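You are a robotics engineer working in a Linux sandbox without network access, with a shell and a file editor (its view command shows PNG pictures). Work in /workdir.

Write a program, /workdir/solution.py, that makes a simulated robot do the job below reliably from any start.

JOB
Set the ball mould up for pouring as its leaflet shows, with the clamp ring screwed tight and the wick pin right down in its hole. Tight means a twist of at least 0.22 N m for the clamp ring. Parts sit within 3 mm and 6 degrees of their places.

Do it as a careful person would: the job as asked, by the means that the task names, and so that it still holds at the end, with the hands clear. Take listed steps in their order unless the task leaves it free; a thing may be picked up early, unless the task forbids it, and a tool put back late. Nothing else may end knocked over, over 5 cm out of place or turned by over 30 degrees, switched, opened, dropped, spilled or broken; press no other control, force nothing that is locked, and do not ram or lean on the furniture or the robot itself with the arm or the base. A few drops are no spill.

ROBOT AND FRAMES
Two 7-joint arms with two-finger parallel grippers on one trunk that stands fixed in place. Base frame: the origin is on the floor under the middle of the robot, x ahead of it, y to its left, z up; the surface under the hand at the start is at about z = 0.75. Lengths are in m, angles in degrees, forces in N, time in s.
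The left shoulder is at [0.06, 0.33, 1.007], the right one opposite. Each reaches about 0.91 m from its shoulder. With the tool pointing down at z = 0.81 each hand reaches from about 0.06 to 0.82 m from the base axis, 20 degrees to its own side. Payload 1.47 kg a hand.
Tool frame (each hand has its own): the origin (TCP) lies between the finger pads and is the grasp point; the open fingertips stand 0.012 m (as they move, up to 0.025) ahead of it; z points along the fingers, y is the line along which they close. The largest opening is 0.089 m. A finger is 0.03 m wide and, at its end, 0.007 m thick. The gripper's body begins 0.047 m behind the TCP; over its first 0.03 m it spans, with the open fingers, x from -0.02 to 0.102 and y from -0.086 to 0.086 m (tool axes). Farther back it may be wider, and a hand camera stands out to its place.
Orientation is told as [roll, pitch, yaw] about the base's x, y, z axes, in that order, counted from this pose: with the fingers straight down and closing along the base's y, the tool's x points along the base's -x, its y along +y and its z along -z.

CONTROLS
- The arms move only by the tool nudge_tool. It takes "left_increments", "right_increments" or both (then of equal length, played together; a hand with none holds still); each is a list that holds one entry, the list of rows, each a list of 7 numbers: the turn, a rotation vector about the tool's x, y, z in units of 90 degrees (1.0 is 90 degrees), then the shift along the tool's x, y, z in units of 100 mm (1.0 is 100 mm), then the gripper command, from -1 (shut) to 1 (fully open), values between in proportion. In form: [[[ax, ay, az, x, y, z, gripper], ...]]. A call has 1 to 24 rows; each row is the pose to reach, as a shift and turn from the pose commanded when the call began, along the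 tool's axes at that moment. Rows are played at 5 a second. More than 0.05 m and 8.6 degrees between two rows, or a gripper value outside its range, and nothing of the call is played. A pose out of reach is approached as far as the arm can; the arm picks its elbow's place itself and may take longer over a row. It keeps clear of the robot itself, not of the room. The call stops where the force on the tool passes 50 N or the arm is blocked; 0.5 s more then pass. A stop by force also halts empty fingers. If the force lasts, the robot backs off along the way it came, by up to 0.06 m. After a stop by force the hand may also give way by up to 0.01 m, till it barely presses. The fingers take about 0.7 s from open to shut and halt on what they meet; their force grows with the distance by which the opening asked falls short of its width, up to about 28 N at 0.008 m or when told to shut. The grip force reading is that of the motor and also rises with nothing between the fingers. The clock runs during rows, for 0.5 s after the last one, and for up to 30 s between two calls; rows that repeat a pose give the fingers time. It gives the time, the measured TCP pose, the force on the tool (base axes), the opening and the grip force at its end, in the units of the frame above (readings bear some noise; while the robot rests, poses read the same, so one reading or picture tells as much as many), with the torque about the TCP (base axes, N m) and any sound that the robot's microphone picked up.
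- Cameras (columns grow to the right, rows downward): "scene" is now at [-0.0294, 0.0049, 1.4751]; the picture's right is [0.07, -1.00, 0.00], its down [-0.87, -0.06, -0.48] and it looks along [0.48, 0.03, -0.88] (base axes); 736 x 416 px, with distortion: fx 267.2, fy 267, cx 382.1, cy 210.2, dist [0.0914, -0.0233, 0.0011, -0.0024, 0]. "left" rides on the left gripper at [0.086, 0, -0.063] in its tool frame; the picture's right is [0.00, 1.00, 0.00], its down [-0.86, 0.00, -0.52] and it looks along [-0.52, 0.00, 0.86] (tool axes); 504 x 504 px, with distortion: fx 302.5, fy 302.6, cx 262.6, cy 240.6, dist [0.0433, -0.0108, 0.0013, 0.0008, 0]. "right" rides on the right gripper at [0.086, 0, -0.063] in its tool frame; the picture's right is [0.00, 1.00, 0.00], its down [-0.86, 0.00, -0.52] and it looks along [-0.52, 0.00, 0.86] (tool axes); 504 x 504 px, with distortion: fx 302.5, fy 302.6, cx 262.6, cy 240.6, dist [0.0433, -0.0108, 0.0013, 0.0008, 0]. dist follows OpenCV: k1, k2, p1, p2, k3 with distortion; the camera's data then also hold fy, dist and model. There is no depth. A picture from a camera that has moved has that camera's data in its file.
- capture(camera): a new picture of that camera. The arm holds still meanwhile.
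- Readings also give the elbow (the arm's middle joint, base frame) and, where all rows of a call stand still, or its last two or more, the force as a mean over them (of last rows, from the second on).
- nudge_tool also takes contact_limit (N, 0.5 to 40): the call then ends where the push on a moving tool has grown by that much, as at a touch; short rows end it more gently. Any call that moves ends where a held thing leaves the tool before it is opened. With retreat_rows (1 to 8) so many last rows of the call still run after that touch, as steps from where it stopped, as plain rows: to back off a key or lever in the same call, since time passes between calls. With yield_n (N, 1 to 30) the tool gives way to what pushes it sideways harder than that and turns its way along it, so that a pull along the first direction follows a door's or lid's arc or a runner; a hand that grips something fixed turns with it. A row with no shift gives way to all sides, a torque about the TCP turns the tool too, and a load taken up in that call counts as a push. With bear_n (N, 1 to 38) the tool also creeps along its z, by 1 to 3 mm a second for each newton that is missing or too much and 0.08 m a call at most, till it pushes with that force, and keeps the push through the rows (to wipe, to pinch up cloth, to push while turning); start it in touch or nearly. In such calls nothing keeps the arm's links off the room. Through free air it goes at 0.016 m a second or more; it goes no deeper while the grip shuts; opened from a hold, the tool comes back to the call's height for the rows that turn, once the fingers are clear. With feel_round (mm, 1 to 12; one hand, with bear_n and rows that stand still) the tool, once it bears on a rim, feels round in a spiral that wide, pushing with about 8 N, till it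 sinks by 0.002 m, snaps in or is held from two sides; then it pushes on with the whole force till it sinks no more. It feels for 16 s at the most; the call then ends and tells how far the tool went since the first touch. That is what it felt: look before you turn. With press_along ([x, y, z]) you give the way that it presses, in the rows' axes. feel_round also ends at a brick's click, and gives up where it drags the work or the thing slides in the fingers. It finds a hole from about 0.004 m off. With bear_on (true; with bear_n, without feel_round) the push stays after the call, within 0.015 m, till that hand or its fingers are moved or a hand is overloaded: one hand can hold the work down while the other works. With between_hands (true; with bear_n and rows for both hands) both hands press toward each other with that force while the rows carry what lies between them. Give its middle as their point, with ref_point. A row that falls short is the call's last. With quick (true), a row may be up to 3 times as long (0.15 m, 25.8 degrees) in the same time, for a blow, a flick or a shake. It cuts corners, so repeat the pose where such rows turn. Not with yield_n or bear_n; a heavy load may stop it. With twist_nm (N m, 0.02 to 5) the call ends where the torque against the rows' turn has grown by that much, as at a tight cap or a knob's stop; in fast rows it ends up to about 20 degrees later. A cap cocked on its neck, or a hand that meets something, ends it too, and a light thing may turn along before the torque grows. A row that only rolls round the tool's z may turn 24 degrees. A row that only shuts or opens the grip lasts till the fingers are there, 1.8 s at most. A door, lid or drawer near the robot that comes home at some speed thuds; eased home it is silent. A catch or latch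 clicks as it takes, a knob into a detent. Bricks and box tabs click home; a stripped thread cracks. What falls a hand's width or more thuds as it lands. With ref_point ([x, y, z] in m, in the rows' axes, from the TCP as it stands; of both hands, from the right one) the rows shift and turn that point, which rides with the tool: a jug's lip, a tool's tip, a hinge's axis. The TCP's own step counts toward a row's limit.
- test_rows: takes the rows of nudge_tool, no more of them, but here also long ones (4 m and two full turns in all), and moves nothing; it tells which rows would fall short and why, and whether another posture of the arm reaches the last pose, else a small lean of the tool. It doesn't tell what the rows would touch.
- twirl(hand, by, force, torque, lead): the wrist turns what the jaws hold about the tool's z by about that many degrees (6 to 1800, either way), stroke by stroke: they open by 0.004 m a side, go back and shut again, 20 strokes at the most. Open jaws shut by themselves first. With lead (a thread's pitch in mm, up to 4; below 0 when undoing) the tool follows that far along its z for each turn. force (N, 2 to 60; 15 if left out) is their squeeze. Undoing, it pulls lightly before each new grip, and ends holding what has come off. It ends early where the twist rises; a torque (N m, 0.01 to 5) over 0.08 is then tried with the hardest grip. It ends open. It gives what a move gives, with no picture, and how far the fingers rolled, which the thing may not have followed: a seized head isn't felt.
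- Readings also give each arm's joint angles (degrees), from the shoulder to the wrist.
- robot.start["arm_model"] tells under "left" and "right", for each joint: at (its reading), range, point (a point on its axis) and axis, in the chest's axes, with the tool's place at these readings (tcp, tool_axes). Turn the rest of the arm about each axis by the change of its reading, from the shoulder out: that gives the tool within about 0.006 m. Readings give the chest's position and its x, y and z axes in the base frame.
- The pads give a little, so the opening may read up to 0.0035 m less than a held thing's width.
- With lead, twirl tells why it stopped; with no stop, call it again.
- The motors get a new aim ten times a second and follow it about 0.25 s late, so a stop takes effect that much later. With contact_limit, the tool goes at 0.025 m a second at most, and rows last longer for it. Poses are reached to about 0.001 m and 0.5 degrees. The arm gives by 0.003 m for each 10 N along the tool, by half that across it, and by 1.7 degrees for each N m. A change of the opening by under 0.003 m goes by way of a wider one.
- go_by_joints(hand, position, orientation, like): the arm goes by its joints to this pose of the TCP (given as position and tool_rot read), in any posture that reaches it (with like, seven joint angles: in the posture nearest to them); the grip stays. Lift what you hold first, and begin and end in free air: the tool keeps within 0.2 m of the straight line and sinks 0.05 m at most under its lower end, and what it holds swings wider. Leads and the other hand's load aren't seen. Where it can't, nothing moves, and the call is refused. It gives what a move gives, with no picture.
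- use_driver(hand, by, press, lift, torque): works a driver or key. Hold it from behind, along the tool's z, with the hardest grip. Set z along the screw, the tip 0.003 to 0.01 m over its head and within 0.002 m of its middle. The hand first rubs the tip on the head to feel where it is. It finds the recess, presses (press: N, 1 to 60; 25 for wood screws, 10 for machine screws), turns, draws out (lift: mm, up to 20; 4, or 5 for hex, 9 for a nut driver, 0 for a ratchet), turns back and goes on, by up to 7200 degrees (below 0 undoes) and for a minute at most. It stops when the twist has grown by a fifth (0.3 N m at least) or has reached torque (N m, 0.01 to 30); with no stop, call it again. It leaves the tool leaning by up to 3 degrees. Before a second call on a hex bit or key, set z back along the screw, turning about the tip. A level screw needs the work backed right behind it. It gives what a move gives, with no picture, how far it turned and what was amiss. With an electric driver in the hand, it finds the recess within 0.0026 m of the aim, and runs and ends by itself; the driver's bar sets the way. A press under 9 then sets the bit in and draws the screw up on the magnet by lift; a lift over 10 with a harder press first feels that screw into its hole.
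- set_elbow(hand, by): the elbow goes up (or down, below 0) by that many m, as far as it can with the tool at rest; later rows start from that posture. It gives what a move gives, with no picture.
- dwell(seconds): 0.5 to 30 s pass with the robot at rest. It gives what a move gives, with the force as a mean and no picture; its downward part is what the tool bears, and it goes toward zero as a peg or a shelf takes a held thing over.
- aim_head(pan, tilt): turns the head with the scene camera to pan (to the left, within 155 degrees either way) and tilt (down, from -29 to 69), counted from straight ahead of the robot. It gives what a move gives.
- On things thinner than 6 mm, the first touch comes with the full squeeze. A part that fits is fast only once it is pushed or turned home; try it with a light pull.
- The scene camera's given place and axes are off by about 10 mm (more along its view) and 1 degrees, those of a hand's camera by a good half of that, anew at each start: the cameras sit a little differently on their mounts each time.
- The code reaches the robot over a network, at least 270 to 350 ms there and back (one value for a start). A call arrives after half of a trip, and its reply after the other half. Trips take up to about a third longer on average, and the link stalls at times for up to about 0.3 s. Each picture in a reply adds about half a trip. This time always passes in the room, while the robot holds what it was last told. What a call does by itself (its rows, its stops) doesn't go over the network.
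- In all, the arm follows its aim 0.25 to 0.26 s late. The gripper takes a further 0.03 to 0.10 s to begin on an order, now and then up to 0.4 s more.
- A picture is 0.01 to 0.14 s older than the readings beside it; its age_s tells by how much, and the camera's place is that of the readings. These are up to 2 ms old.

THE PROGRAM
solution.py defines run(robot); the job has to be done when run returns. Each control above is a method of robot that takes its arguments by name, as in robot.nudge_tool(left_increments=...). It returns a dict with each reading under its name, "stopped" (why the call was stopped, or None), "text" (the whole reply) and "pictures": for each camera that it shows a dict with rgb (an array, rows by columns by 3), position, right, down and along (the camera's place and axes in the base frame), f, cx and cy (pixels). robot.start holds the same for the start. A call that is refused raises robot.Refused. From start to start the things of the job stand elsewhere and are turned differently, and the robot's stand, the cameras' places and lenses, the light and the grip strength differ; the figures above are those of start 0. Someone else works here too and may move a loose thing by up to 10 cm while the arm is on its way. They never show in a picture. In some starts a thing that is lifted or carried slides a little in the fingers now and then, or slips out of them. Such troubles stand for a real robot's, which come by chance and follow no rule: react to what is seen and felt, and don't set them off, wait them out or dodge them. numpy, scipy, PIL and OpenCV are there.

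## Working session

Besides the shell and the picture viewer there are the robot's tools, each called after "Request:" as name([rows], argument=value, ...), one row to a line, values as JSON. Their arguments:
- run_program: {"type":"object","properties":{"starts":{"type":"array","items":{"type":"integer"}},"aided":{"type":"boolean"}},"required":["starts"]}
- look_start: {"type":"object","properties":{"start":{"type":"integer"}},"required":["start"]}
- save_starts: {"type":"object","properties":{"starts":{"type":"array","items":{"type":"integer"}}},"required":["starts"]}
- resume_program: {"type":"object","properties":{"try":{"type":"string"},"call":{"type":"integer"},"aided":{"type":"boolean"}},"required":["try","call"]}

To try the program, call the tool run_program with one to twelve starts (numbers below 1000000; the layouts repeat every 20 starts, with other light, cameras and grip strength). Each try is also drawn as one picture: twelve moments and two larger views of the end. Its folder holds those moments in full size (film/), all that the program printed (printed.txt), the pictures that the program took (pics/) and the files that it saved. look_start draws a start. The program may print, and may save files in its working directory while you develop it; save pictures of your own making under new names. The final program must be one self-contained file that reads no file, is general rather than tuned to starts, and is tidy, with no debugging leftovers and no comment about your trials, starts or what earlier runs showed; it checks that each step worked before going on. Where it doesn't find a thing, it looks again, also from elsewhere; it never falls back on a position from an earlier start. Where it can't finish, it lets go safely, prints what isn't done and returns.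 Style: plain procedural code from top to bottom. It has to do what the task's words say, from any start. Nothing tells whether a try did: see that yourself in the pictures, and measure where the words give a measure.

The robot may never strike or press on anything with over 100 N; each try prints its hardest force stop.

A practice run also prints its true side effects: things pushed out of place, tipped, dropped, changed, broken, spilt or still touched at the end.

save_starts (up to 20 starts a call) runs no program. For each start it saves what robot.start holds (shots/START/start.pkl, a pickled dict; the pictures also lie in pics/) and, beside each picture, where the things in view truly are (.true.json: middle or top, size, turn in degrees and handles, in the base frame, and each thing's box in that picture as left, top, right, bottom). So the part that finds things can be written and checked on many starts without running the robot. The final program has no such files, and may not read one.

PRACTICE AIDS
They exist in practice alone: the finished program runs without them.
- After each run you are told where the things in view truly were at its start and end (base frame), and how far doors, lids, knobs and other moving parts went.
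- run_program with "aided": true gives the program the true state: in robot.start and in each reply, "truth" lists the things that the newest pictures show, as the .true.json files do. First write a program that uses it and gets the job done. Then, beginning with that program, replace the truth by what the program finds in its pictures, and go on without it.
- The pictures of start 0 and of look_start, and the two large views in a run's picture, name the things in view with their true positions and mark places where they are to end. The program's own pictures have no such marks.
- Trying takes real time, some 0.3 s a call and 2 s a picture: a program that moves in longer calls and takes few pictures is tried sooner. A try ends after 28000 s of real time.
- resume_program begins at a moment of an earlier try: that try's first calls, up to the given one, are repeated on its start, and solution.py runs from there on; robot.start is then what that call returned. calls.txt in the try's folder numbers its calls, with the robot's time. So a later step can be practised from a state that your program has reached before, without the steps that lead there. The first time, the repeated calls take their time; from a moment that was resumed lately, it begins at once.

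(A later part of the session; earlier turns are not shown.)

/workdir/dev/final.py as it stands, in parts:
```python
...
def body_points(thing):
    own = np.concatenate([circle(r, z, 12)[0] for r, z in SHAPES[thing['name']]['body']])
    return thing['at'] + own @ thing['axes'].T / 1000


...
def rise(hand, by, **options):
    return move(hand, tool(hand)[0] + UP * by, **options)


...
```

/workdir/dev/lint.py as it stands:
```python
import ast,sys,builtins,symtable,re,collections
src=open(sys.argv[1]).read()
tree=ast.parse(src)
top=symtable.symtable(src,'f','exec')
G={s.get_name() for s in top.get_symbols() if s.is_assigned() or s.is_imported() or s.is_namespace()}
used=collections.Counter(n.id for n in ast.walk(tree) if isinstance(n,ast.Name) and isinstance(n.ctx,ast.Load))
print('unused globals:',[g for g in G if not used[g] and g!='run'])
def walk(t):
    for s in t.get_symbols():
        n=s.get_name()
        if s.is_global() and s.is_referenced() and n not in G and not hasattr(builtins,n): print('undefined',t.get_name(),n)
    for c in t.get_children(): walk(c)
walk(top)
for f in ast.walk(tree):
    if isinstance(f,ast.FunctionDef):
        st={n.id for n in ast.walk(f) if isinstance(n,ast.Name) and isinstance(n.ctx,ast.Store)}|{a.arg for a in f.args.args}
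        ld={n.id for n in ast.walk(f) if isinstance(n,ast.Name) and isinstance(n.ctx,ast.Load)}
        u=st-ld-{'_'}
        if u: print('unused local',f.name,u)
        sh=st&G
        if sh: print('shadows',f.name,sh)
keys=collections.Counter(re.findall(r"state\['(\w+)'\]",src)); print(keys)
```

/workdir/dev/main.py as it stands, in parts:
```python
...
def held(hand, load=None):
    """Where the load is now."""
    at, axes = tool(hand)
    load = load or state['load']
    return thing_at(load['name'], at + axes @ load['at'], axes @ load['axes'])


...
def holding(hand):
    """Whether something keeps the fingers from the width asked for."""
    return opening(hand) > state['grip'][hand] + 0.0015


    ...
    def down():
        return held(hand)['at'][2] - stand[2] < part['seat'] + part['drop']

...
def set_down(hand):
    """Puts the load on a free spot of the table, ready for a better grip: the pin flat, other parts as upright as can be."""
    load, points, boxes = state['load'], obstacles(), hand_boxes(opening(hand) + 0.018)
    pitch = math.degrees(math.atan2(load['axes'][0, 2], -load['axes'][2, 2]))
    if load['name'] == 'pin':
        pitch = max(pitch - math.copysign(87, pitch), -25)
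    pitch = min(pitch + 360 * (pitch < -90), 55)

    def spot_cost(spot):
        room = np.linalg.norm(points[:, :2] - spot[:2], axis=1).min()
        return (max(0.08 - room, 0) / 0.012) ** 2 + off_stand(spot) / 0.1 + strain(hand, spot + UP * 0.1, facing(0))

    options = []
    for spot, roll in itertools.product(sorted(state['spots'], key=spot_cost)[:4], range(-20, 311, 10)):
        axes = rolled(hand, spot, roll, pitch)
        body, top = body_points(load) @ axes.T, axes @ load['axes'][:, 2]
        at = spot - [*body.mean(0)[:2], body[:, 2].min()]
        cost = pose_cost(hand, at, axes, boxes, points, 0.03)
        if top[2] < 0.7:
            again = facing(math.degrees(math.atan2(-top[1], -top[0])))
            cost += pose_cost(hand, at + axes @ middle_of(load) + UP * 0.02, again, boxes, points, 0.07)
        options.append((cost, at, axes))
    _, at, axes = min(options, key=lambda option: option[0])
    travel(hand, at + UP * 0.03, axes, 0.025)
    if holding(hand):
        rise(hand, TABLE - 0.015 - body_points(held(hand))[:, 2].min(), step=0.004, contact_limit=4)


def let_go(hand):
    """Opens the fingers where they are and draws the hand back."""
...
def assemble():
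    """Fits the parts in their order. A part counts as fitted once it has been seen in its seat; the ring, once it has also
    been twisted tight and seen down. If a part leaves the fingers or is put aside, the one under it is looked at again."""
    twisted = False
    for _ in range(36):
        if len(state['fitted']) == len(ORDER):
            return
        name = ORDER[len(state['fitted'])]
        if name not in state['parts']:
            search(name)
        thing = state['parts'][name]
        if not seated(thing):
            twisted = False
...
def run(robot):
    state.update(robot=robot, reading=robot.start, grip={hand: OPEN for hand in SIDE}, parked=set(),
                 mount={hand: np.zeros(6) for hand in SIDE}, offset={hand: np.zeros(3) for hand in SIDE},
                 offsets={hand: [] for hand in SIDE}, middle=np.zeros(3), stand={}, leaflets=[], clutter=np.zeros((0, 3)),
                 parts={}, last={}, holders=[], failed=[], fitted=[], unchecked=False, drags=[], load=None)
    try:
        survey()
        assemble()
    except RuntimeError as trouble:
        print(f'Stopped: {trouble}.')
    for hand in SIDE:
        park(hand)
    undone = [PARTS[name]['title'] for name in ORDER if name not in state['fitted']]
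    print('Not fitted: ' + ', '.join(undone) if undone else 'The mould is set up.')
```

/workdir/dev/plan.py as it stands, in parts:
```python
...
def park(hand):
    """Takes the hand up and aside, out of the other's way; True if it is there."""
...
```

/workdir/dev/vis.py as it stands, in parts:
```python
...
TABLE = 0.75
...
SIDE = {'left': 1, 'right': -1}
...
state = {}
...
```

Request:
run_program(starts=[48,49,50,51,53,55], aided=true)

```text
start 48: the program ran to its end; ended at 532 s after 226 calls; force stops 0; side effects: none; picture: runs/029_start48/film.png
truly, at the start (base frame, m): lower mould half middle [0.634, 0.259, 0.77], turned -39.0 degrees; upper mould half middle [0.472, -0.049, 0.774], turned -11.0 degrees; mould seal middle [0.405, 0.126, 0.77], turned 56.0 degrees; wick pin middle [0.62, 0.021, 0.807], turned 118.0 degrees; clamp ring middle [0.355, 0.031, 0.767], turned 102.0 degrees; wooden star middle [0.46, 0.455, 0.808], turned -90.0 degrees; advent candle middle [0.54, 0.455, 0.808], turned 90.0 degrees; seal rest middle [0.405, 0.126, 0.761], turned 56.0 degrees; star block middle [0.5, 0.455, 0.765], turned -90.0 degrees; pin block middle [0.621, 0.021, 0.767], turned -61.0 degrees; candle cup middle [0.41, 0.592, 0.778], turned 90.0 degrees; ball mould leaflet middle [0.815, 0.12, 0.883], turned -82.0 degrees
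truly, at the end (base frame, m): lower mould half middle [0.56, 0.11, 0.793], turned -62.0 degrees; upper mould half middle [0.56, 0.11, 0.832], turned -1.0 degrees; wick pin middle [0.562, 0.11, 0.826], turned 125.0 degrees; clamp ring middle [0.56, 0.11, 0.803], turned 107.0 degrees; candle cup middle [0.41, 0.592, 0.778], turned 90.0 degrees; wooden star middle [0.46, 0.455, 0.808], turned -90.0 degrees; candle cup middle [0.41, 0.644, 0.778], turned 90.0 degrees; candle cup middle [0.41, 0.696, 0.778], turned 90.0 degrees; cup block middle [0.41, 0.67, 0.761], turned -90.0 degrees; candle cup middle [0.41, 0.748, 0.778], turned 90.0 degrees; advent candle middle [0.54, 0.455, 0.808], turned 90.0 degrees; star block middle [0.5, 0.455, 0.765], turned -90.0 degrees; stepped holder middle [0.57, 0.67, 0.786], turned -90.0 degrees
The mould is set up.

start 49: the program ran to its end; ended at 651 s after 250 calls; force stops 0; side effects: none; picture: runs/029_start49/film.png
truly, at the start (base frame, m): lower mould half middle [0.351, -0.023, 0.77], turned 32.0 degrees; upper mould half middle [0.576, -0.166, 0.774], turned 137.0 degrees; mould seal middle [0.341, 0.094, 0.77], turned 101.0 degrees; wick pin middle [0.482, -0.116, 0.807], turned 126.0 degrees; clamp ring middle [0.304, -0.171, 0.767], turned 57.0 degrees; seal rest middle [0.341, 0.094, 0.761], turned 101.0 degrees; pin block middle [0.483, -0.116, 0.767], turned -54.0 degrees; wooden star middle [0.36, 0.355, 0.808], turned -90.0 degrees; ball mould leaflet middle [0.653, 0.106, 0.883], turned -94.0 degrees; advent candle middle [0.44, 0.355, 0.808], turned 90.0 degrees; star block middle [0.4, 0.355, 0.765], turned -90.0 degrees; dish ring middle [0.61, -0.52, 0.768], turned -70.0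 degrees
truly, at the end (base frame, m): upper mould half middle [0.46, 0.01, 0.832], turned 57.0 degrees; wick pin middle [0.461, 0.011, 0.826], turned 129.0 degrees; clamp ring middle [0.46, 0.01, 0.803], turned 62.0 degrees; candle cup middle [0.31, 0.544, 0.778], turned 90.0 degrees; candle cup middle [0.31, 0.596, 0.778], turned 90.0 degrees; candle cup middle [0.31, 0.492, 0.778], turned 90.0 degrees; candle cup middle [0.31, 0.648, 0.778], turned 90.0 degrees; cup block middle [0.31, 0.57, 0.761], turned -90.0 degrees; wooden star middle [0.36, 0.355, 0.808], turned -90.0 degrees; stepped holder middle [0.47, 0.57, 0.786], turned -90.0 degrees; advent candle middle [0.345, 0.785, 0.808], turned 90.0 degrees; advent candle middle [0.44, 0.355, 0.808], turned 90.0 degrees; advent candle middle [0.4, 0.785, 0.808], turned 90.0 degrees; star block middle [0.4, 0.355, 0.765], turned -90.0 degrees; advent candle middle [0.455, 0.785, 0.808], turned 90.0 degrees; candle block middle [0.4, 0.785, 0.765], turned -90.0 degrees
The mould is set up.

start 50: the program ran to its end; ended at 528 s after 217 calls; force stops 0; side effects: none; picture: runs/029_start50/film.png
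truly, at the start (base frame, m): lower mould half middle [0.449, 0.045, 0.77], turned -173.0 degrees; upper mould half middle [0.492, -0.05, 0.774], turned 113.0 degrees; mould seal middle [0.711, 0.058, 0.77], turned 28.0 degrees; wick pin middle [0.416, -0.141, 0.807], turned 71.0 degrees; clamp ring middle [0.315, -0.063, 0.767], turned -125.0 degrees; ball mould leaflet middle [0.811, -0.18, 0.883], turned -145.0 degrees; pin block middle [0.416, -0.142, 0.767], turned -109.0 degrees; warmer leg middle [0.438, -0.608, 0.81], turned 45.0 degrees; wooden star middle [0.753, 0.244, 0.808], turned -135.0 degrees; seal rest middle [0.711, 0.058, 0.761], turned 28.0 degrees; warmer leg middle [0.403, -0.644, 0.81], turned 45.0 degrees; star block middle [0.781, 0.216, 0.765], turned -135.0 degrees; dish ring middle [0.311, -0.552, 0.768], turned -115.0 degrees; advent candle middle [0.81, 0.187, 0.808], turned 45.0 degrees; ring rest middle [0.311, -0.552, 0.757], turned -135.0 degrees
truly, at the end (base frame, m): lower mould half middle [0.58, -0.071, 0.793], turned -157.0 degrees; upper mould half middle [0.579, -0.071, 0.832], turned 137.0 degrees; mould seal middle [0.58, -0.071, 0.805], turned 8.0 degrees; wick pin middle [0.581, -0.07, 0.826], turned 73.0 degrees; clamp ring middle [0.58, -0.071, 0.803], turned -173.0 degrees; dish ring middle [0.311, -0.552, 0.768], turned -115.0 degrees; warmer leg middle [0.403, -0.644, 0.81], turned 45.0 degrees; ring rest middle [0.311, -0.552, 0.757], turned -135.0 degrees; warmer leg middle [0.438, -0.608, 0.81], turned 45.0 degrees; leg block middle [0.403, -0.644, 0.761], turned -135.0 degrees
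The mould is set up.

start 51: the program ran to its end; ended at 566 s after 246 calls; force stops 0; side effects: none; picture: runs/029_start51/film.png
truly, at the start (base frame, m): lower mould half middle [0.527, 0.046, 0.77], turned 105.0 degrees; upper mould half middle [0.354, 0.119, 0.774], turned -127.0 degrees; mould seal middle [0.506, 0.135, 0.77], turned 101.0 degrees; wick pin middle [0.426, -0.124, 0.807], turned 113.0 degrees; clamp ring middle [0.303, -0.017, 0.767], turned -55.0 degrees; advent candle middle [0.44, 0.355, 0.808], turned 90.0 degrees; pin block middle [0.427, -0.125, 0.767], turned -67.0 degrees; wooden star middle [0.36, 0.355, 0.808], turned -90.0 degrees; star block middle [0.4, 0.355, 0.765], turned -90.0 degrees; seal rest middle [0.506, 0.135, 0.761], turned 101.0 degrees; candle cup middle [0.31, 0.492, 0.778], turned 90.0 degrees; stepped holder middle [0.47, 0.57, 0.786], turned -90.0 degrees; ball mould leaflet middle [0.734, 0.032, 0.883], turned -76.0 degrees; candle cup middle [0.31, 0.544, 0.778], turned 90.0 degrees; candle stairs leaflet middle [0.688, 0.57, 0.883], turned -90.0 degrees; cup block middle [0.31, 0.57, 0.761], turned -90.0 degrees
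truly, at the end (base frame, m): lower mould half middle [0.46, 0.01, 0.793], turned 36.0 degrees; upper mould half middle [0.46, 0.01, 0.832], turned -125.0 degrees; wick pin middle [0.46, 0.01, 0.826], turned 126.0 degrees; clamp ring middle [0.46, 0.01, 0.803], turned -67.0 degrees; candle cup middle [0.31, 0.544, 0.778], turned 90.0 degrees; candle cup middle [0.31, 0.596, 0.778], turned 90.0 degrees; candle cup middle [0.31, 0.492, 0.778], turned 90.0 degrees; candle cup middle [0.31, 0.648, 0.778], turned 90.0 degrees; cup block middle [0.31, 0.57, 0.761], turned -90.0 degrees; wooden star middle [0.36, 0.355, 0.808], turned -90.0 degrees; stepped holder middle [0.47, 0.57, 0.786], turned -90.0 degrees; advent candle middle [0.345, 0.785, 0.808], turned 90.0 degrees; advent candle middle [0.44, 0.355, 0.808], turned 90.0 degrees; advent candle middle [0.4, 0.785, 0.808], turned 90.0 degrees; star block middle [0.4, 0.355, 0.765], turned -90.0 degrees; advent candle middle [0.455, 0.785, 0.808], turned 90.0 degrees
The mould is set up.

start 53: the program ran to its end; ended at 659 s after 268 calls; force stops 0; side effects: none; picture: runs/029_start53/film.png
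truly, at the start (base frame, m): lower mould half middle [0.499, 0.241, 0.77], turned 80.0 degrees; upper mould half middle [0.447, 0.013, 0.774], turned 78.0 degrees; mould seal middle [0.516, 0.142, 0.77], turned 58.0 degrees; wick pin middle [0.544, -0.161, 0.807], turned 112.0 degrees; clamp ring middle [0.4, -0.108, 0.767], turned -31.0 degrees; wooden star middle [0.46, 0.355, 0.808], turned -90.0 degrees; seal rest middle [0.516, 0.142, 0.761], turned 58.0 degrees; pin block middle [0.545, -0.161, 0.767], turned -68.0 degrees; advent candle middle [0.54, 0.355, 0.808], turned 90.0 degrees; star block middle [0.5, 0.355, 0.765], turned -90.0 degrees; ball mould leaflet middle [0.775, 0.107, 0.883], turned -104.0 degrees; candle cup middle [0.41, 0.492, 0.778], turned 90.0 degrees
truly, at the end (base frame, m): upper mould half middle [0.56, 0.01, 0.832], turned 85.0 degrees; wick pin middle [0.561, 0.011, 0.826], turned 140.0 degrees; clamp ring middle [0.56, 0.01, 0.803], turned -38.0 degrees; candle cup middle [0.41, 0.544, 0.778], turned 90.0 degrees; candle cup middle [0.41, 0.596, 0.778], turned 90.0 degrees; candle cup middle [0.41, 0.492, 0.778], turned 90.0 degrees; candle cup middle [0.41, 0.648, 0.778], turned 90.0 degrees; cup block middle [0.41, 0.57, 0.761], turned -90.0 degrees; wooden star middle [0.46, 0.355, 0.808], turned -90.0 degrees; advent candle middle [0.445, 0.785, 0.808], turned 90.0 degrees; stepped holder middle [0.57, 0.57, 0.786], turned -90.0 degrees; advent candle middle [0.5, 0.785, 0.808], turned 90.0 degrees; advent candle middle [0.54, 0.355, 0.808], turned 90.0 degrees; star block middle [0.5, 0.355, 0.765], turned -90.0 degrees
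The mould is set up.

start 55: the program ran to its end; ended at 621 s after 243 calls; force stops 0; side effects: none; picture: runs/029_start55/film.png
truly, at the start (base frame, m): lower mould half middle [0.326, 0.185, 0.77], turned -44.0 degrees; upper mould half middle [0.342, 0.022, 0.774], turned -147.0 degrees; mould seal middle [0.454, 0.258, 0.77], turned 71.0 degrees; wick pin middle [0.428, -0.056, 0.807], turned 79.0 degrees; clamp ring middle [0.314, -0.072, 0.767], turned -33.0 degrees; wooden star middle [0.36, 0.405, 0.808], turned -90.0 degrees; advent candle middle [0.44, 0.405, 0.808], turned 90.0 degrees; seal rest middle [0.454, 0.258, 0.761], turned 71.0 degrees; pin block middle [0.429, -0.057, 0.767], turned -101.0 degrees; star block middle [0.4, 0.405, 0.765], turned -90.0 degrees; candle cup middle [0.31, 0.542, 0.778], turned 90.0 degrees; ball mould leaflet middle [0.704, 0.132, 0.883], turned -74.0 degrees; candle cup middle [0.31, 0.594, 0.778], turned 90.0 degrees; stepped holder middle [0.47, 0.62, 0.786], turned -90.0 degrees
truly, at the end (base frame, m): lower mould half middle [0.46, 0.06, 0.794], turned -81.0 degrees; upper mould half middle [0.46, 0.06, 0.832], turned -132.0 degrees; wick pin middle [0.461, 0.059, 0.826], turned 115.0 degrees; clamp ring middle [0.46, 0.06, 0.803], turned -13.0 degrees; candle cup middle [0.31, 0.542, 0.778], turned 90.0 degrees; candle cup middle [0.31, 0.594, 0.778], turned 90.0 degrees; candle cup middle [0.31, 0.646, 0.778], turned 90.0 degrees; wooden star middle [0.36, 0.405, 0.808], turned -90.0 degrees; cup block middle [0.31, 0.62, 0.761], turned -90.0 degrees; candle cup middle [0.31, 0.698, 0.778], turned 90.0 degrees; advent candle middle [0.44, 0.405, 0.808], turned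 90.0 degrees; stepped holder middle [0.47, 0.62, 0.786], turned -90.0 degrees; star block middle [0.4, 0.405, 0.765], turned -90.0 degrees; advent candle middle [0.345, 0.835, 0.808], turned 90.0 degrees; advent candle middle [0.4, 0.835, 0.808], turned 90.0 degrees; advent candle middle [0.455, 0.835, 0.808], turned 90.0 degrees
The mould is set up.
```

```bash
cd /workdir/dev; sh sm.sh 029 12; python3 - <<'E'
m=open('main.py').read()
old='''    except RuntimeError as trouble:
        print(f'Stopped: {trouble}.')
    for hand in SIDE:
        park(hand)
'''
new='''    except (RuntimeError, ValueError, robot.Refused) as trouble:
        print(f'Stopped: {trouble}.')
    for hand in SIDE:
        if state['load'] and hand not in state['parked']:
            put_on_ground(hand)
            let_go(hand)
        park(hand)
'''
assert old in m
m=m.replace(old,new)
old='''    if holding(hand):
        rise(hand, TABLE - 0.015 - body_points(held(hand))[:, 2].min(), step=0.004, contact_limit=4)
'''
new='''    touch_down(hand)


def touch_down(hand):
    """Lowers the load straight down until it rests on something."""
    if holding(hand):
        rise(hand, TABLE - 0.015 - body_points(held(hand))[:, 2].min(), step=0.004, contact_limit=4)
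'''
assert old in m
m=m.replace(old,new).replace('put_on_ground','touch_down')
old=m[m.index('    """Fits the parts in their order.'):m.index('    twisted = False\n    for _ in range(36)')]
new='''    """Fits the parts in their order. A part counts as fitted once it has been seen in its seat, and the ring only when it
    has also been twisted tight and seen down. If a part was gripped but is found beside the stand, it may have fallen on
    the part before it, so that one is looked at again."""
'''
m=m.replace(old,new)
open('main.py','w').write(m)
E
cat vis.py find.py hand.py mot.py plan.py main.py > final.py; python3 lint.py final.py | grep -v "{'hand'\|{'side'"; cp final.py ../solution.py; awk 'length>126' ../solution.py | wc -l; grep -n "truth\|open(\|pickle\|start0\|TODO\|debug" ../solution.py; tail -62 ../solution.py; mkdir -p old/v16; cp vis.py find.py hand.py mot.py plan.py main.py dev.py final.py old/v16/; md5sum ../solution.py
```

```text
== ../runs/029_start48
The mould is set up.
== ../runs/029_start49
113 PICK FAILED lower (74, 74, 89)
167 found lower err 1 tilt 0.0/0 at [275, -49, 770]
The mould is set up.
== ../runs/029_start50
The mould is set up.
== ../runs/029_start51
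The mould is set up.
== ../runs/029_start53
216 LOWER_IN FAILED seal 50.10
223 SET DOWN seal c[380.9 89.8 770.4] tilt 0.2 TRUE [381. 90. 770.] tilt 1 [0.0, 0.8, -6.7]
239 found seal err 1 tilt 0.0/0 at [381, 90, 752]
The mould is set up.
== ../runs/029_start55
116 PICK FAILED lower (74, 74, 89)
169 found lower err 1 tilt 0.0/0 at [336, 244, 770]
615 found pin err 2 tilt 1.7/3 at [461, 59, 826]
The mould is set up.
unused globals: []
Counter({'middle': 12, 'load': 12, 'parts': 10, 'leaflets': 9, 'parked': 9, 'stand': 9, 'reading': 7, 'fitted': 7, 'last': 7, 'robot': 4, 'unchecked': 4, 'grip': 3, 'mount': 3, 'holders': 3, 'offset': 2, 'offsets': 2, 'clutter': 2, 'spots': 2, 'failed': 2, 'gripped': 2, 'drags': 2})
0
        while len(stops) < (5 if by > 0 else 1) and stops[-2:] != [True, True]:
            stopped = call('twirl', hand=hand, by=by, force=20, torque=TORQUE, lead=math.copysign(2, by))
            stops.append('torque' in (stopped or ''))
            if stopped and not stops[-1]:
                break
    grip(hand, gap)
    rise(hand, 0.92 - tool(hand)[0][2], step=0.015)
    grip(hand, OPEN)
    return stops[-2:] == [True, True]


# ---- The job -------------------------------------------------------------------------------------------------

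def assemble():
    """Fits the parts in their order. A part counts as fitted once it has been seen in its seat, and the ring only when it
    has also been twisted tight and seen down. If a part was gripped but is found beside the stand, it may have fallen on
    the part before it, so that one is looked at again."""
    twisted = False
    for _ in range(36):
        if len(state['fitted']) == len(ORDER):
            return
        name = ORDER[len(state['fitted'])]
        if name not in state['parts']:
            search(name)
        thing = state['parts'][name]
        if not seated(thing):
            twisted = False
            if state['unchecked'] and off_stand(middle_of(thing)) > 0.05 and name not in ('lower', 'pin'):
                state['last'][state['fitted'].pop()] = state['middle']
                state['unchecked'] = False
            else:
                transfer(thing)
            continue
        del state['parts'][name]
        state['last'][name], state['unchecked'] = state['middle'], False
        if name != 'ring' or twisted and thing['at'][2] < TABLE + RING_DOWN + 0.002:
            state['fitted'].append(name)
        elif twisted:
            turn_ring(thing, -360)
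            twisted = False
        else:
            twisted = turn_ring(thing, 1440)
    raise RuntimeError('too many attempts')


def run(robot):
    state.update(robot=robot, reading=robot.start, grip={hand: OPEN for hand in SIDE}, parked=set(),
                 mount={hand: np.zeros(6) for hand in SIDE}, offset={hand: np.zeros(3) for hand in SIDE},
                 offsets={hand: [] for hand in SIDE}, middle=np.zeros(3), stand={}, leaflets=[], clutter=np.zeros((0, 3)),
                 parts={}, last={}, holders=[], failed=[], fitted=[], unchecked=False, drags=[], load=None)
    try:
        survey()
        assemble()
    except (RuntimeError, ValueError, robot.Refused) as trouble:
        print(f'Stopped: {trouble}.')
    for hand in SIDE:
        if state['load'] and hand not in state['parked']:
            touch_down(hand)
            let_go(hand)
        park(hand)
    undone = [PARTS[name]['title'] for name in ORDER if name not in state['fitted']]
    print('Not fitted: ' + ', '.join(undone) if undone else 'The mould is set up.')
4b3520fadcfef996189e2880e3f0d27a  ../solution.py
```

Request:
run_program(starts=[100,101,102,103,104,105])

```text
start 100: the program ran to its end; ended at 829 s after 314 calls; force stops 0; side effects: none; picture: runs/030_start100/film.png
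truly, at the start (base frame, m): lower mould half middle [0.351, 0.107, 0.77], turned 159.0 degrees; upper mould half middle [0.269, -0.016, 0.774], turned -138.0 degrees; mould seal middle [0.456, 0.119, 0.77], turned 80.0 degrees; wick pin middle [0.377, -0.073, 0.807], turned 112.0 degrees; clamp ring middle [0.359, -0.183, 0.767], turned -33.0 degrees; seal rest middle [0.456, 0.119, 0.761], turned 80.0 degrees; advent candle middle [0.44, 0.355, 0.808], turned 90.0 degrees; wooden star middle [0.36, 0.355, 0.808], turned -90.0 degrees; ball mould leaflet middle [0.655, 0.098, 0.883], turned -84.0 degrees; pin block middle [0.378, -0.074, 0.767], turned -68.0 degrees; star block middle [0.4, 0.355, 0.765], turned -90.0 degrees; candle cup middle [0.31, 0.492, 0.778], turned 90.0 degrees
truly, at the end (base frame, m): lower mould half middle [0.46, 0.01, 0.793], turned 164.0 degrees; upper mould half middle [0.46, 0.011, 0.832], turned -161.0 degrees; wick pin middle [0.461, 0.009, 0.826], turned 123.0 degrees; clamp ring middle [0.46, 0.01, 0.803], turned -120.0 degrees; candle cup middle [0.31, 0.544, 0.778], turned 90.0 degrees; candle cup middle [0.31, 0.596, 0.778], turned 90.0 degrees; candle cup middle [0.31, 0.492, 0.778], turned 90.0 degrees; candle cup middle [0.31, 0.648, 0.778], turned 90.0 degrees; cup block middle [0.31, 0.57, 0.761], turned -90.0 degrees; wooden star middle [0.36, 0.355, 0.808], turned -90.0 degrees; stepped holder middle [0.47, 0.57, 0.786], turned -90.0 degrees; advent candle middle [0.345, 0.785, 0.808], turned 90.0 degrees; advent candle middle [0.44, 0.355, 0.808], turned 90.0 degrees; advent candle middle [0.4, 0.785, 0.808], turned 90.0 degrees; star block middle [0.4, 0.355, 0.765], turned -90.0 degrees; advent candle middle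 [0.455, 0.785, 0.808], turned 90.0 degrees
The mould is set up.

start 101: the program ran to its end; ended at 500 s after 216 calls; force stops 0; side effects: none; picture: runs/030_start101/film.png
truly, at the start (base frame, m): lower mould half middle [0.352, 0.097, 0.77], turned 75.0 degrees; upper mould half middle [0.443, -0.013, 0.774], turned -118.0 degrees; mould seal middle [0.587, 0.074, 0.77], turned 117.0 degrees; wick pin middle [0.6, -0.192, 0.807], turned 77.0 degrees; clamp ring middle [0.415, -0.143, 0.767], turned 167.0 degrees; wooden star middle [0.46, 0.305, 0.808], turned -90.0 degrees; advent candle middle [0.54, 0.305, 0.808], turned 90.0 degrees; seal rest middle [0.587, 0.074, 0.761], turned 117.0 degrees; star block middle [0.5, 0.305, 0.765], turned -90.0 degrees; pin block middle [0.601, -0.193, 0.767], turned -103.0 degrees; candle cup middle [0.41, 0.442, 0.778], turned 90.0 degrees; ball mould leaflet middle [0.79, 0.001, 0.883], turned -78.0 degrees; candle cup middle [0.41, 0.494, 0.778], turned 90.0 degrees
truly, at the end (base frame, m): lower mould half middle [0.56, -0.04, 0.793], turned 44.0 degrees; upper mould half middle [0.56, -0.04, 0.832], turned -128.0 degrees; mould seal middle [0.56, -0.04, 0.805], turned 166.0 degrees; wick pin middle [0.559, -0.04, 0.826], turned 109.0 degrees; clamp ring middle [0.56, -0.04, 0.803], turned 145.0 degrees; candle cup middle [0.41, 0.546, 0.778], turned 90.0 degrees; candle cup middle [0.41, 0.598, 0.778], turned 90.0 degrees; candle cup middle [0.41, 0.494, 0.778], turned 90.0 degrees; cup block middle [0.41, 0.52, 0.761], turned -90.0 degrees; candle cup middle [0.41, 0.442, 0.778], turned 90.0 degrees; advent candle middle [0.445, 0.735, 0.808], turned 90.0 degrees; advent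 candle middle [0.5, 0.735, 0.808], turned 90.0 degrees; wooden star middle [0.46, 0.305, 0.808], turned -90.0 degrees; stepped holder middle [0.57, 0.52, 0.786], turned -90.0 degrees; candle block middle [0.5, 0.735, 0.765], turned -90.0 degrees; advent candle middle [0.555, 0.735, 0.808], turned 90.0 degrees
The mould is set up.

start 102: the program ran to its end; ended at 548 s after 229 calls; force stops 0; side effects: none; picture: runs/030_start102/film.png
truly, at the start (base frame, m): lower mould half middle [0.528, 0.172, 0.77], turned -151.0 degrees; upper mould half middle [0.354, 0.058, 0.774], turned -167.0 degrees; mould seal middle [0.413, 0.149, 0.77], turned 94.0 degrees; wick pin middle [0.387, -0.112, 0.807], turned 65.0 degrees; clamp ring middle [0.26, -0.146, 0.767], turned -100.0 degrees; pin block middle [0.388, -0.113, 0.767], turned -115.0 degrees; wooden star middle [0.36, 0.355, 0.808], turned -90.0 degrees; advent candle middle [0.44, 0.355, 0.808], turned 90.0 degrees; seal rest middle [0.413, 0.149, 0.761], turned 94.0 degrees; star block middle [0.4, 0.355, 0.765], turned -90.0 degrees; ball mould leaflet middle [0.711, 0.041, 0.883], turned -84.0 degrees; candle cup middle [0.31, 0.492, 0.778], turned 90.0 degrees
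truly, at the end (base frame, m): upper mould half middle [0.46, 0.01, 0.832], turned -176.0 degrees; wick pin middle [0.462, 0.009, 0.826], turned 83.0 degrees; clamp ring middle [0.46, 0.01, 0.803], turned -96.0 degrees; candle cup middle [0.31, 0.544, 0.778], turned 90.0 degrees; candle cup middle [0.31, 0.596, 0.778], turned 90.0 degrees; candle cup middle [0.31, 0.492, 0.778], turned 90.0 degrees; candle cup middle [0.31, 0.648, 0.778], turned 90.0 degrees; cup block middle [0.31, 0.57, 0.761], turned -90.0 degrees; wooden star middle [0.36, 0.355, 0.808], turned -90.0 degrees; stepped holder middle [0.47, 0.57, 0.786], turned -90.0 degrees; advent candle middle [0.345, 0.785, 0.808], turned 90.0 degrees; advent candle middle [0.44, 0.355, 0.808], turned 90.0 degrees; advent candle middle [0.4, 0.785, 0.808], turned 90.0 degrees; star block middle [0.4, 0.355, 0.765], turned -90.0 degrees; advent candle middle [0.455, 0.785, 0.808], turned 90.0 degrees; candle block middle [0.4, 0.785, 0.765], turned -90.0 degrees
The mould is set up.

start 103: the program ran to its end; ended at 776 s after 303 calls; force stops 0; side effects: none; picture: runs/030_start103/film.png
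truly, at the start (base frame, m): lower mould half middle [0.306, -0.096, 0.77], turned -101.0 degrees; upper mould half middle [0.281, 0.143, 0.774], turned 160.0 degrees; mould seal middle [0.383, 0.286, 0.77], turned 76.0 degrees; wick pin middle [0.481, -0.032, 0.807], turned 88.0 degrees; clamp ring middle [0.362, 0.1, 0.767], turned -90.0 degrees; seal rest middle [0.383, 0.286, 0.761], turned 76.0 degrees; advent candle middle [0.44, 0.455, 0.808], turned 90.0 degrees; wooden star middle [0.36, 0.455, 0.808], turned -90.0 degrees; star block middle [0.4, 0.455, 0.765], turned -90.0 degrees; ball mould leaflet middle [0.671, 0.073, 0.883], turned -94.0 degrees; pin block middle [0.482, -0.033, 0.767], turned -92.0 degrees; candle cup middle [0.31, 0.592, 0.778], turned 90.0 degrees; stepped holder middle [0.47, 0.67, 0.786], turned -90.0 degrees
truly, at the end (base frame, m): lower mould half middle [0.46, 0.11, 0.793], turned -72.0 degrees; upper mould half middle [0.46, 0.11, 0.832], turned 157.0 degrees; mould seal middle [0.46, 0.11, 0.805], turned 63.0 degrees; wick pin middle [0.461, 0.111, 0.826], turned 80.0 degrees; clamp ring middle [0.46, 0.11, 0.803], turned -105.0 degrees; wooden star middle [0.36, 0.455, 0.808], turned -90.0 degrees; candle cup middle [0.31, 0.592, 0.778], turned 90.0 degrees; candle cup middle [0.31, 0.644, 0.778], turned 90.0 degrees; candle cup middle [0.31, 0.696, 0.778], turned 90.0 degrees; advent candle middle [0.44, 0.455, 0.808], turned 90.0 degrees; cup block middle [0.31, 0.67, 0.761], turned -90.0 degrees; star block middle [0.4, 0.455, 0.765], turned -90.0 degrees; candle cup middle [0.31, 0.748, 0.778], turned 90.0 degrees; stepped holder middle [0.47, 0.67, 0.786], turned -90.0 degrees; seal rest middle [0.383, 0.286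, 0.761], turned 75.0 degrees; advent candle middle [0.345, 0.885, 0.808], turned 90.0 degrees
The mould is set up.

start 104: the program ran to its end; ended at 976 s after 353 calls; force stops 0; side effects: none; picture: runs/030_start104/film.png
truly, at the start (base frame, m): lower mould half middle [0.326, 0.282, 0.77], turned 159.0 degrees; upper mould half middle [0.54, 0.26, 0.774], turned 3.0 degrees; mould seal middle [0.332, 0.184, 0.77], turned 83.0 degrees; wick pin middle [0.521, 0.004, 0.807], turned 94.0 degrees; clamp ring middle [0.405, -0.023, 0.767], turned -126.0 degrees; advent candle middle [0.44, 0.455, 0.808], turned 90.0 degrees; wooden star middle [0.36, 0.455, 0.808], turned -90.0 degrees; star block middle [0.4, 0.455, 0.765], turned -90.0 degrees; pin block middle [0.521, 0.003, 0.767], turned -86.0 degrees; candle cup middle [0.31, 0.592, 0.778], turned 90.0 degrees; stepped holder middle [0.47, 0.67, 0.786], turned -90.0 degrees; ball mould leaflet middle [0.692, 0.189, 0.883], turned -90.0 degrees; seal rest middle [0.332, 0.184, 0.761], turned 83.0 degrees; candle cup middle [0.31, 0.644, 0.778], turned 90.0 degrees; cup block middle [0.31, 0.67, 0.761], turned -90.0 degrees; candle stairs leaflet middle [0.689, 0.67, 0.883], turned -90.0 degrees
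truly, at the end (base frame, m): lower mould half middle [0.46, 0.11, 0.793], turned 96.0 degrees; upper mould half middle [0.459, 0.11, 0.832], turned -15.0 degrees; wick pin middle [0.462, 0.11, 0.826], turned 101.0 degrees; clamp ring middle [0.46, 0.11, 0.803], turned -123.0 degrees; wooden star middle [0.36, 0.455, 0.808], turned -90.0 degrees; candle cup middle [0.31, 0.592, 0.778], turned 90.0 degrees; candle cup middle [0.31, 0.644, 0.778], turned 90.0 degrees; candle cup middle [0.31, 0.696, 0.778], turned 90.0 degrees; cup block middle [0.31, 0.67, 0.761], turned -90.0 degrees; advent candle middle [0.44, 0.455, 0.808], turned 90.0 degrees; star block middle [0.4, 0.455, 0.765], turned -90.0 degrees; candle cup middle [0.31, 0.748, 0.778], turned 90.0 degrees; stepped holder middle [0.47, 0.67, 0.786], turned -90.0 degrees; advent candle middle [0.345, 0.885, 0.808], turned 90.0 degrees
The mould is set up.

start 105: the program ran to its end; ended at 792 s after 295 calls; force stops 0; side effects: none; picture: runs/030_start105/film.png
truly, at the start (base frame, m): lower mould half middle [0.431, 0.151, 0.77], turned -128.0 degrees; upper mould half middle [0.425, -0.277, 0.774], turned -106.0 degrees; mould seal middle [0.559, 0.111, 0.77], turned 106.0 degrees; wick pin middle [0.548, -0.139, 0.807], turned 94.0 degrees; clamp ring middle [0.361, -0.016, 0.767], turned 108.0 degrees; pin block middle [0.548, -0.14, 0.767], turned -86.0 degrees; wooden star middle [0.46, 0.305, 0.808], turned -90.0 degrees; advent candle middle [0.54, 0.305, 0.808], turned 90.0 degrees; seal rest middle [0.559, 0.111, 0.761], turned 106.0 degrees; star block middle [0.5, 0.305, 0.765], turned -90.0 degrees; candle cup middle [0.41, 0.442, 0.778], turned 90.0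 degrees
truly, at the end (base frame, m): lower mould half middle [0.56, -0.039, 0.793], turned 169.0 degrees; upper mould half middle [0.56, -0.039, 0.832], turned -80.0 degrees; mould seal middle [0.56, -0.039, 0.805], turned 58.0 degrees; wick pin middle [0.561, -0.038, 0.826], turned 107.0 degrees; clamp ring middle [0.56, -0.04, 0.803], turned 28.0 degrees; candle cup middle [0.41, 0.546, 0.778], turned 90.0 degrees; candle cup middle [0.41, 0.598, 0.778], turned 90.0 degrees; candle cup middle [0.41, 0.494, 0.778], turned 90.0 degrees; cup block middle [0.41, 0.52, 0.761], turned -90.0 degrees; candle cup middle [0.41, 0.442, 0.778], turned 90.0 degrees; advent candle middle [0.445, 0.735, 0.808], turned 90.0 degrees; advent candle middle [0.5, 0.735, 0.808], turned 90.0 degrees; wooden star middle [0.46, 0.305, 0.808], turned -90.0 degrees; stepped holder middle [0.57, 0.52, 0.786], turned -90.0 degrees; candle block middle [0.5, 0.735, 0.765], turned -90.0 degrees; advent candle middle [0.555, 0.735, 0.808], turned 90.0 degrees
The mould is set up.
```

Request:
run_program(starts=[106,107,108,109,110,111])

```text
start 106: the program ran to its end; ended at 547 s after 220 calls; force stops 0; side effects: none; picture: runs/031_start106/film.png
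truly, at the start (base frame, m): lower mould half middle [0.513, -0.04, 0.77], turned 50.0 degrees; upper mould half middle [0.501, 0.063, 0.774], turned -129.0 degrees; mould seal middle [0.636, 0.126, 0.77], turned 66.0 degrees; wick pin middle [0.582, -0.111, 0.807], turned 25.0 degrees; clamp ring middle [0.461, -0.145, 0.767], turned -104.0 degrees; seal rest middle [0.636, 0.126, 0.761], turned 66.0 degrees; pin block middle [0.581, -0.112, 0.767], turned -155.0 degrees; dish ring middle [0.382, -0.481, 0.768], turned -115.0 degrees; ring rest middle [0.382, -0.481, 0.757], turned -135.0 degrees; wooden star middle [0.824, 0.314, 0.808], turned -135.0 degrees; warmer leg middle [0.509, -0.538, 0.81], turned 45.0 degrees
truly, at the end (base frame, m): upper mould half middle [0.65, 0.0, 0.832], turned -129.0 degrees; wick pin middle [0.652, -0.002, 0.826], turned -40.0 degrees; clamp ring middle [0.651, 0.0, 0.803], turned -94.0 degrees; dish ring middle [0.382, -0.481, 0.768], turned -115.0 degrees; warmer leg middle [0.474, -0.573, 0.81], turned 45.0 degrees; ring rest middle [0.382, -0.481, 0.757], turned -135.0 degrees; warmer leg middle [0.509, -0.538, 0.81], turned 45.0 degrees; leg block middle [0.474, -0.573, 0.761], turned -135.0 degrees
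The mould is set up.

start 107: the program ran to its end; ended at 604 s after 270 calls; force stops 0; side effects: none; picture: runs/031_start107/film.png
truly, at the start (base frame, m): lower mould half middle [0.357, -0.022, 0.77], turned -19.0 degrees; upper mould half middle [0.414, 0.114, 0.774], turned 173.0 degrees; mould seal middle [0.504, 0.076, 0.77], turned 96.0 degrees; wick pin middle [0.501, -0.189, 0.807], turned 84.0 degrees; clamp ring middle [0.334, -0.203, 0.767], turned 21.0 degrees; seal rest middle [0.504, 0.076, 0.761], turned 96.0 degrees; wooden star middle [0.41, 0.305, 0.808], turned -90.0 degrees; advent candle middle [0.49, 0.305, 0.808], turned 90.0 degrees; star block middle [0.45, 0.305, 0.765], turned -90.0 degrees; pin block middle [0.502, -0.19, 0.767], turned -96.0 degrees; ball mould leaflet middle [0.726, 0.036, 0.883], turned -88.0 degrees
truly, at the end (base frame, m): upper mould half middle [0.51, -0.04, 0.832], turned 156.0 degrees; wick pin middle [0.512, -0.04, 0.826], turned 101.0 degrees; clamp ring middle [0.51, -0.04, 0.803], turned 22.0 degrees; candle cup middle [0.36, 0.546, 0.778], turned 90.0 degrees; candle cup middle [0.36, 0.598, 0.778], turned 90.0 degrees; candle cup middle [0.36, 0.494, 0.778], turned 90.0 degrees; cup block middle [0.36, 0.52, 0.761], turned -90.0 degrees; candle cup middle [0.36, 0.442, 0.778], turned 90.0 degrees; advent candle middle [0.395, 0.735, 0.808], turned 90.0 degrees; advent candle middle [0.45, 0.735, 0.808], turned 90.0 degrees; wooden star middle [0.41, 0.305, 0.808], turned -90.0 degrees; stepped holder middle [0.52, 0.52, 0.786], turned -90.0 degrees; candle block middle [0.45, 0.735, 0.765], turned -90.0 degrees; advent candle middle [0.505, 0.735, 0.808], turned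 90.0 degrees; advent candle middle [0.49, 0.305, 0.808], turned 90.0 degrees; star block middle [0.45, 0.305, 0.765], turned -90.0 degrees
The mould is set up.

start 108: the program ran to its end; ended at 547 s after 241 calls; force stops 0; side effects: none; picture: runs/031_start108/film.png
truly, at the start (base frame, m): lower mould half middle [0.634, 0.259, 0.77], turned -39.0 degrees; upper mould half middle [0.472, -0.049, 0.774], turned -11.0 degrees; mould seal middle [0.405, 0.126, 0.77], turned 56.0 degrees; wick pin middle [0.62, 0.021, 0.807], turned 118.0 degrees; clamp ring middle [0.355, 0.031, 0.767], turned 102.0 degrees; pin block middle [0.621, 0.021, 0.767], turned -61.0 degrees; wooden star middle [0.46, 0.455, 0.808], turned -90.0 degrees; seal rest middle [0.405, 0.126, 0.761], turned 56.0 degrees; advent candle middle [0.54, 0.455, 0.808], turned 90.0 degrees; star block middle [0.5, 0.455, 0.765], turned -90.0 degrees
truly, at the end (base frame, m): upper mould half middle [0.56, 0.11, 0.832], turned 5.0 degrees; wick pin middle [0.561, 0.109, 0.826], turned 114.0 degrees; clamp ring middle [0.56, 0.11, 0.803], turned 118.0 degrees; candle cup middle [0.41, 0.592, 0.778], turned 90.0 degrees; wooden star middle [0.46, 0.455, 0.808], turned -90.0 degrees; candle cup middle [0.41, 0.644, 0.778], turned 90.0 degrees; candle cup middle [0.41, 0.696, 0.778], turned 90.0 degrees; cup block middle [0.41, 0.67, 0.761], turned -90.0 degrees; candle cup middle [0.41, 0.748, 0.778], turned 90.0 degrees; advent candle middle [0.54, 0.455, 0.808], turned 90.0 degrees; star block middle [0.5, 0.455, 0.765], turned -90.0 degrees; stepped holder middle [0.57, 0.67, 0.786], turned -90.0 degrees
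The mould is set up.

start 109: the program ran to its end; ended at 632 s after 254 calls; force stops 0; side effects: none; picture: runs/031_start109/film.png
truly, at the start (base frame, m): lower mould half middle [0.351, -0.023, 0.77], turned 32.0 degrees; upper mould half middle [0.576, -0.166, 0.774], turned 137.0 degrees; mould seal middle [0.341, 0.094, 0.77], turned 101.0 degrees; wick pin middle [0.482, -0.116, 0.807], turned 126.0 degrees; clamp ring middle [0.304, -0.171, 0.767], turned 57.0 degrees; ball mould leaflet middle [0.653, 0.106, 0.883], turned -94.0 degrees; seal rest middle [0.341, 0.094, 0.761], turned 101.0 degrees; advent candle middle [0.44, 0.355, 0.808], turned 90.0 degrees; wooden star middle [0.36, 0.355, 0.808], turned -90.0 degrees; pin block middle [0.483, -0.116, 0.767], turned -54.0 degrees; star block middle [0.4, 0.355, 0.765], turned -90.0 degrees
truly, at the end (base frame, m): lower mould half middle [0.46, 0.01, 0.793], turned 25.0 degrees; upper mould half middle [0.46, 0.01, 0.832], turned 56.0 degrees; wick pin middle [0.462, 0.009, 0.826], turned 138.0 degrees; clamp ring middle [0.46, 0.01, 0.803], turned 59.0 degrees; candle cup middle [0.31, 0.544, 0.778], turned 90.0 degrees; candle cup middle [0.31, 0.596, 0.778], turned 90.0 degrees; candle cup middle [0.31, 0.492, 0.778], turned 90.0 degrees; candle cup middle [0.31, 0.648, 0.778], turned 90.0 degrees; cup block middle [0.31, 0.57, 0.761], turned -90.0 degrees; wooden star middle [0.36, 0.355, 0.808], turned -90.0 degrees; stepped holder middle [0.47, 0.57, 0.786], turned -90.0 degrees; advent candle middle [0.345, 0.785, 0.808], turned 90.0 degrees; advent candle middle [0.44, 0.355, 0.808], turned 90.0 degrees; advent candle middle [0.4, 0.785, 0.808], turned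 90.0 degrees; star block middle [0.4, 0.355, 0.765], turned -90.0 degrees; advent candle middle [0.455, 0.785, 0.808], turned 90.0 degrees
The mould is set up.

start 110: the program ran to its end; ended at 667 s after 286 calls; force stops 0; side effects: none; picture: runs/031_start110/film.png
truly, at the start (base frame, m): lower mould half middle [0.449, 0.045, 0.77], turned -173.0 degrees; upper mould half middle [0.492, -0.05, 0.774], turned 113.0 degrees; mould seal middle [0.711, 0.058, 0.77], turned 28.0 degrees; wick pin middle [0.416, -0.141, 0.807], turned 71.0 degrees; clamp ring middle [0.315, -0.063, 0.767], turned -125.0 degrees; pin block middle [0.416, -0.142, 0.767], turned -109.0 degrees; seal rest middle [0.711, 0.058, 0.761], turned 28.0 degrees; wooden star middle [0.753, 0.244, 0.808], turned -135.0 degrees; advent candle middle [0.81, 0.187, 0.808], turned 45.0 degrees; star block middle [0.781, 0.216, 0.765], turned -135.0 degrees; dish ring middle [0.311, -0.552, 0.768], turned -115.0 degrees
truly, at the end (base frame, m): lower mould half middle [0.58, -0.07, 0.793], turned -151.0 degrees; upper mould half middle [0.58, -0.071, 0.832], turned 139.0 degrees; mould seal middle [0.58, -0.07, 0.805], turned 12.0 degrees; wick pin middle [0.58, -0.069, 0.826], turned 68.0 degrees; clamp ring middle [0.58, -0.071, 0.803], turned -175.0 degrees; dish ring middle [0.311, -0.552, 0.768], turned -115.0 degrees; warmer leg middle [0.403, -0.644, 0.81], turned 45.0 degrees; ring rest middle [0.311, -0.552, 0.757], turned -135.0 degrees; warmer leg middle [0.438, -0.608, 0.81], turned 45.0 degrees; leg block middle [0.403, -0.644, 0.761], turned -135.0 degrees
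The mould is set up.

start 111: the program ran to its end; ended at 843 s after 345 calls; force stops 0; side effects: none; picture: runs/031_start111/film.png
truly, at the start (base frame, m): lower mould half middle [0.527, 0.046, 0.77], turned 105.0 degrees; upper mould half middle [0.354, 0.119, 0.774], turned -127.0 degrees; mould seal middle [0.506, 0.135, 0.77], turned 101.0 degrees; wick pin middle [0.425, -0.124, 0.807], turned 113.0 degrees; clamp ring middle [0.303, -0.017, 0.767], turned -55.0 degrees; pin block middle [0.426, -0.125, 0.767], turned -67.0 degrees; wooden star middle [0.36, 0.355, 0.808], turned -90.0 degrees; ball mould leaflet middle [0.734, 0.032, 0.883], turned -76.0 degrees; seal rest middle [0.506, 0.135, 0.761], turned 101.0 degrees; advent candle middle [0.44, 0.355, 0.808], turned 90.0 degrees; star block middle [0.4, 0.355, 0.765], turned -90.0 degrees
truly, at the end (base frame, m): lower mould half middle [0.46, 0.01, 0.793], turned 105.0 degrees; upper mould half middle [0.46, 0.01, 0.832], turned -151.0 degrees; mould seal middle [0.46, 0.01, 0.805], turned 119.0 degrees; wick pin middle [0.459, 0.009, 0.826], turned 120.0 degrees; clamp ring middle [0.46, 0.01, 0.803], turned -98.0 degrees; candle cup middle [0.31, 0.544, 0.778], turned 90.0 degrees; candle cup middle [0.31, 0.596, 0.778], turned 90.0 degrees; candle cup middle [0.31, 0.492, 0.778], turned 90.0 degrees; candle cup middle [0.31, 0.648, 0.778], turned 90.0 degrees; cup block middle [0.31, 0.57, 0.761], turned -90.0 degrees; wooden star middle [0.36, 0.355, 0.808], turned -90.0 degrees; stepped holder middle [0.47, 0.57, 0.786], turned -90.0 degrees; advent candle middle [0.345, 0.785, 0.808], turned 90.0 degrees; advent candle middle [0.44, 0.355, 0.808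], turned 90.0 degrees; advent candle middle [0.4, 0.785, 0.808], turned 90.0 degrees; star block middle [0.4, 0.355, 0.765], turned -90.0 degrees
The mould is set up.
```

```bash
cd /workdir/runs/030_start104; ls; ls pics | head -6; ls pics | wc -l; head -3 calls.txt; grep -v "nudge_tool$\|capture$" calls.txt | head -20; cat pics/$(ls pics | grep json | sed -n 30p) | head -c 900
```

```text
calls.txt
film
film.png
pics
printed.txt
solution.py
000_left.json
000_left.png
000_right.json
000_right.png
000_scene.json
000_scene.png
190
1 5.7 s nudge_tool
2 10.2 s nudge_tool
3 14.3 s nudge_tool
4 15.9 s aim_head
6 20.9 s go_by_joints
15 39.0 s go_by_joints
24 60.5 s go_by_joints
29 74.5 s go_by_joints
88 240.4 s go_by_joints
132 394.4 s go_by_joints
239 665.9 s go_by_joints
301 845.2 s twirl
302 869.1 s twirl
303 881.2 s twirl
{"position": [0.4477, 0.1253, 0.9877], "right": [-0.9223, -0.3864, 0.0004], "down": [-0.3308, 0.7903, 0.5158], "along": [-0.1997, 0.4756, -0.8567], "f": 302.5, "cx": 262.6, "cy": 240.6, "fy": 302.6, "dist": [0.0433, -0.0108, 0.0013, 0.0008, 0], "model": "radial", "age_s": 0.042}
```

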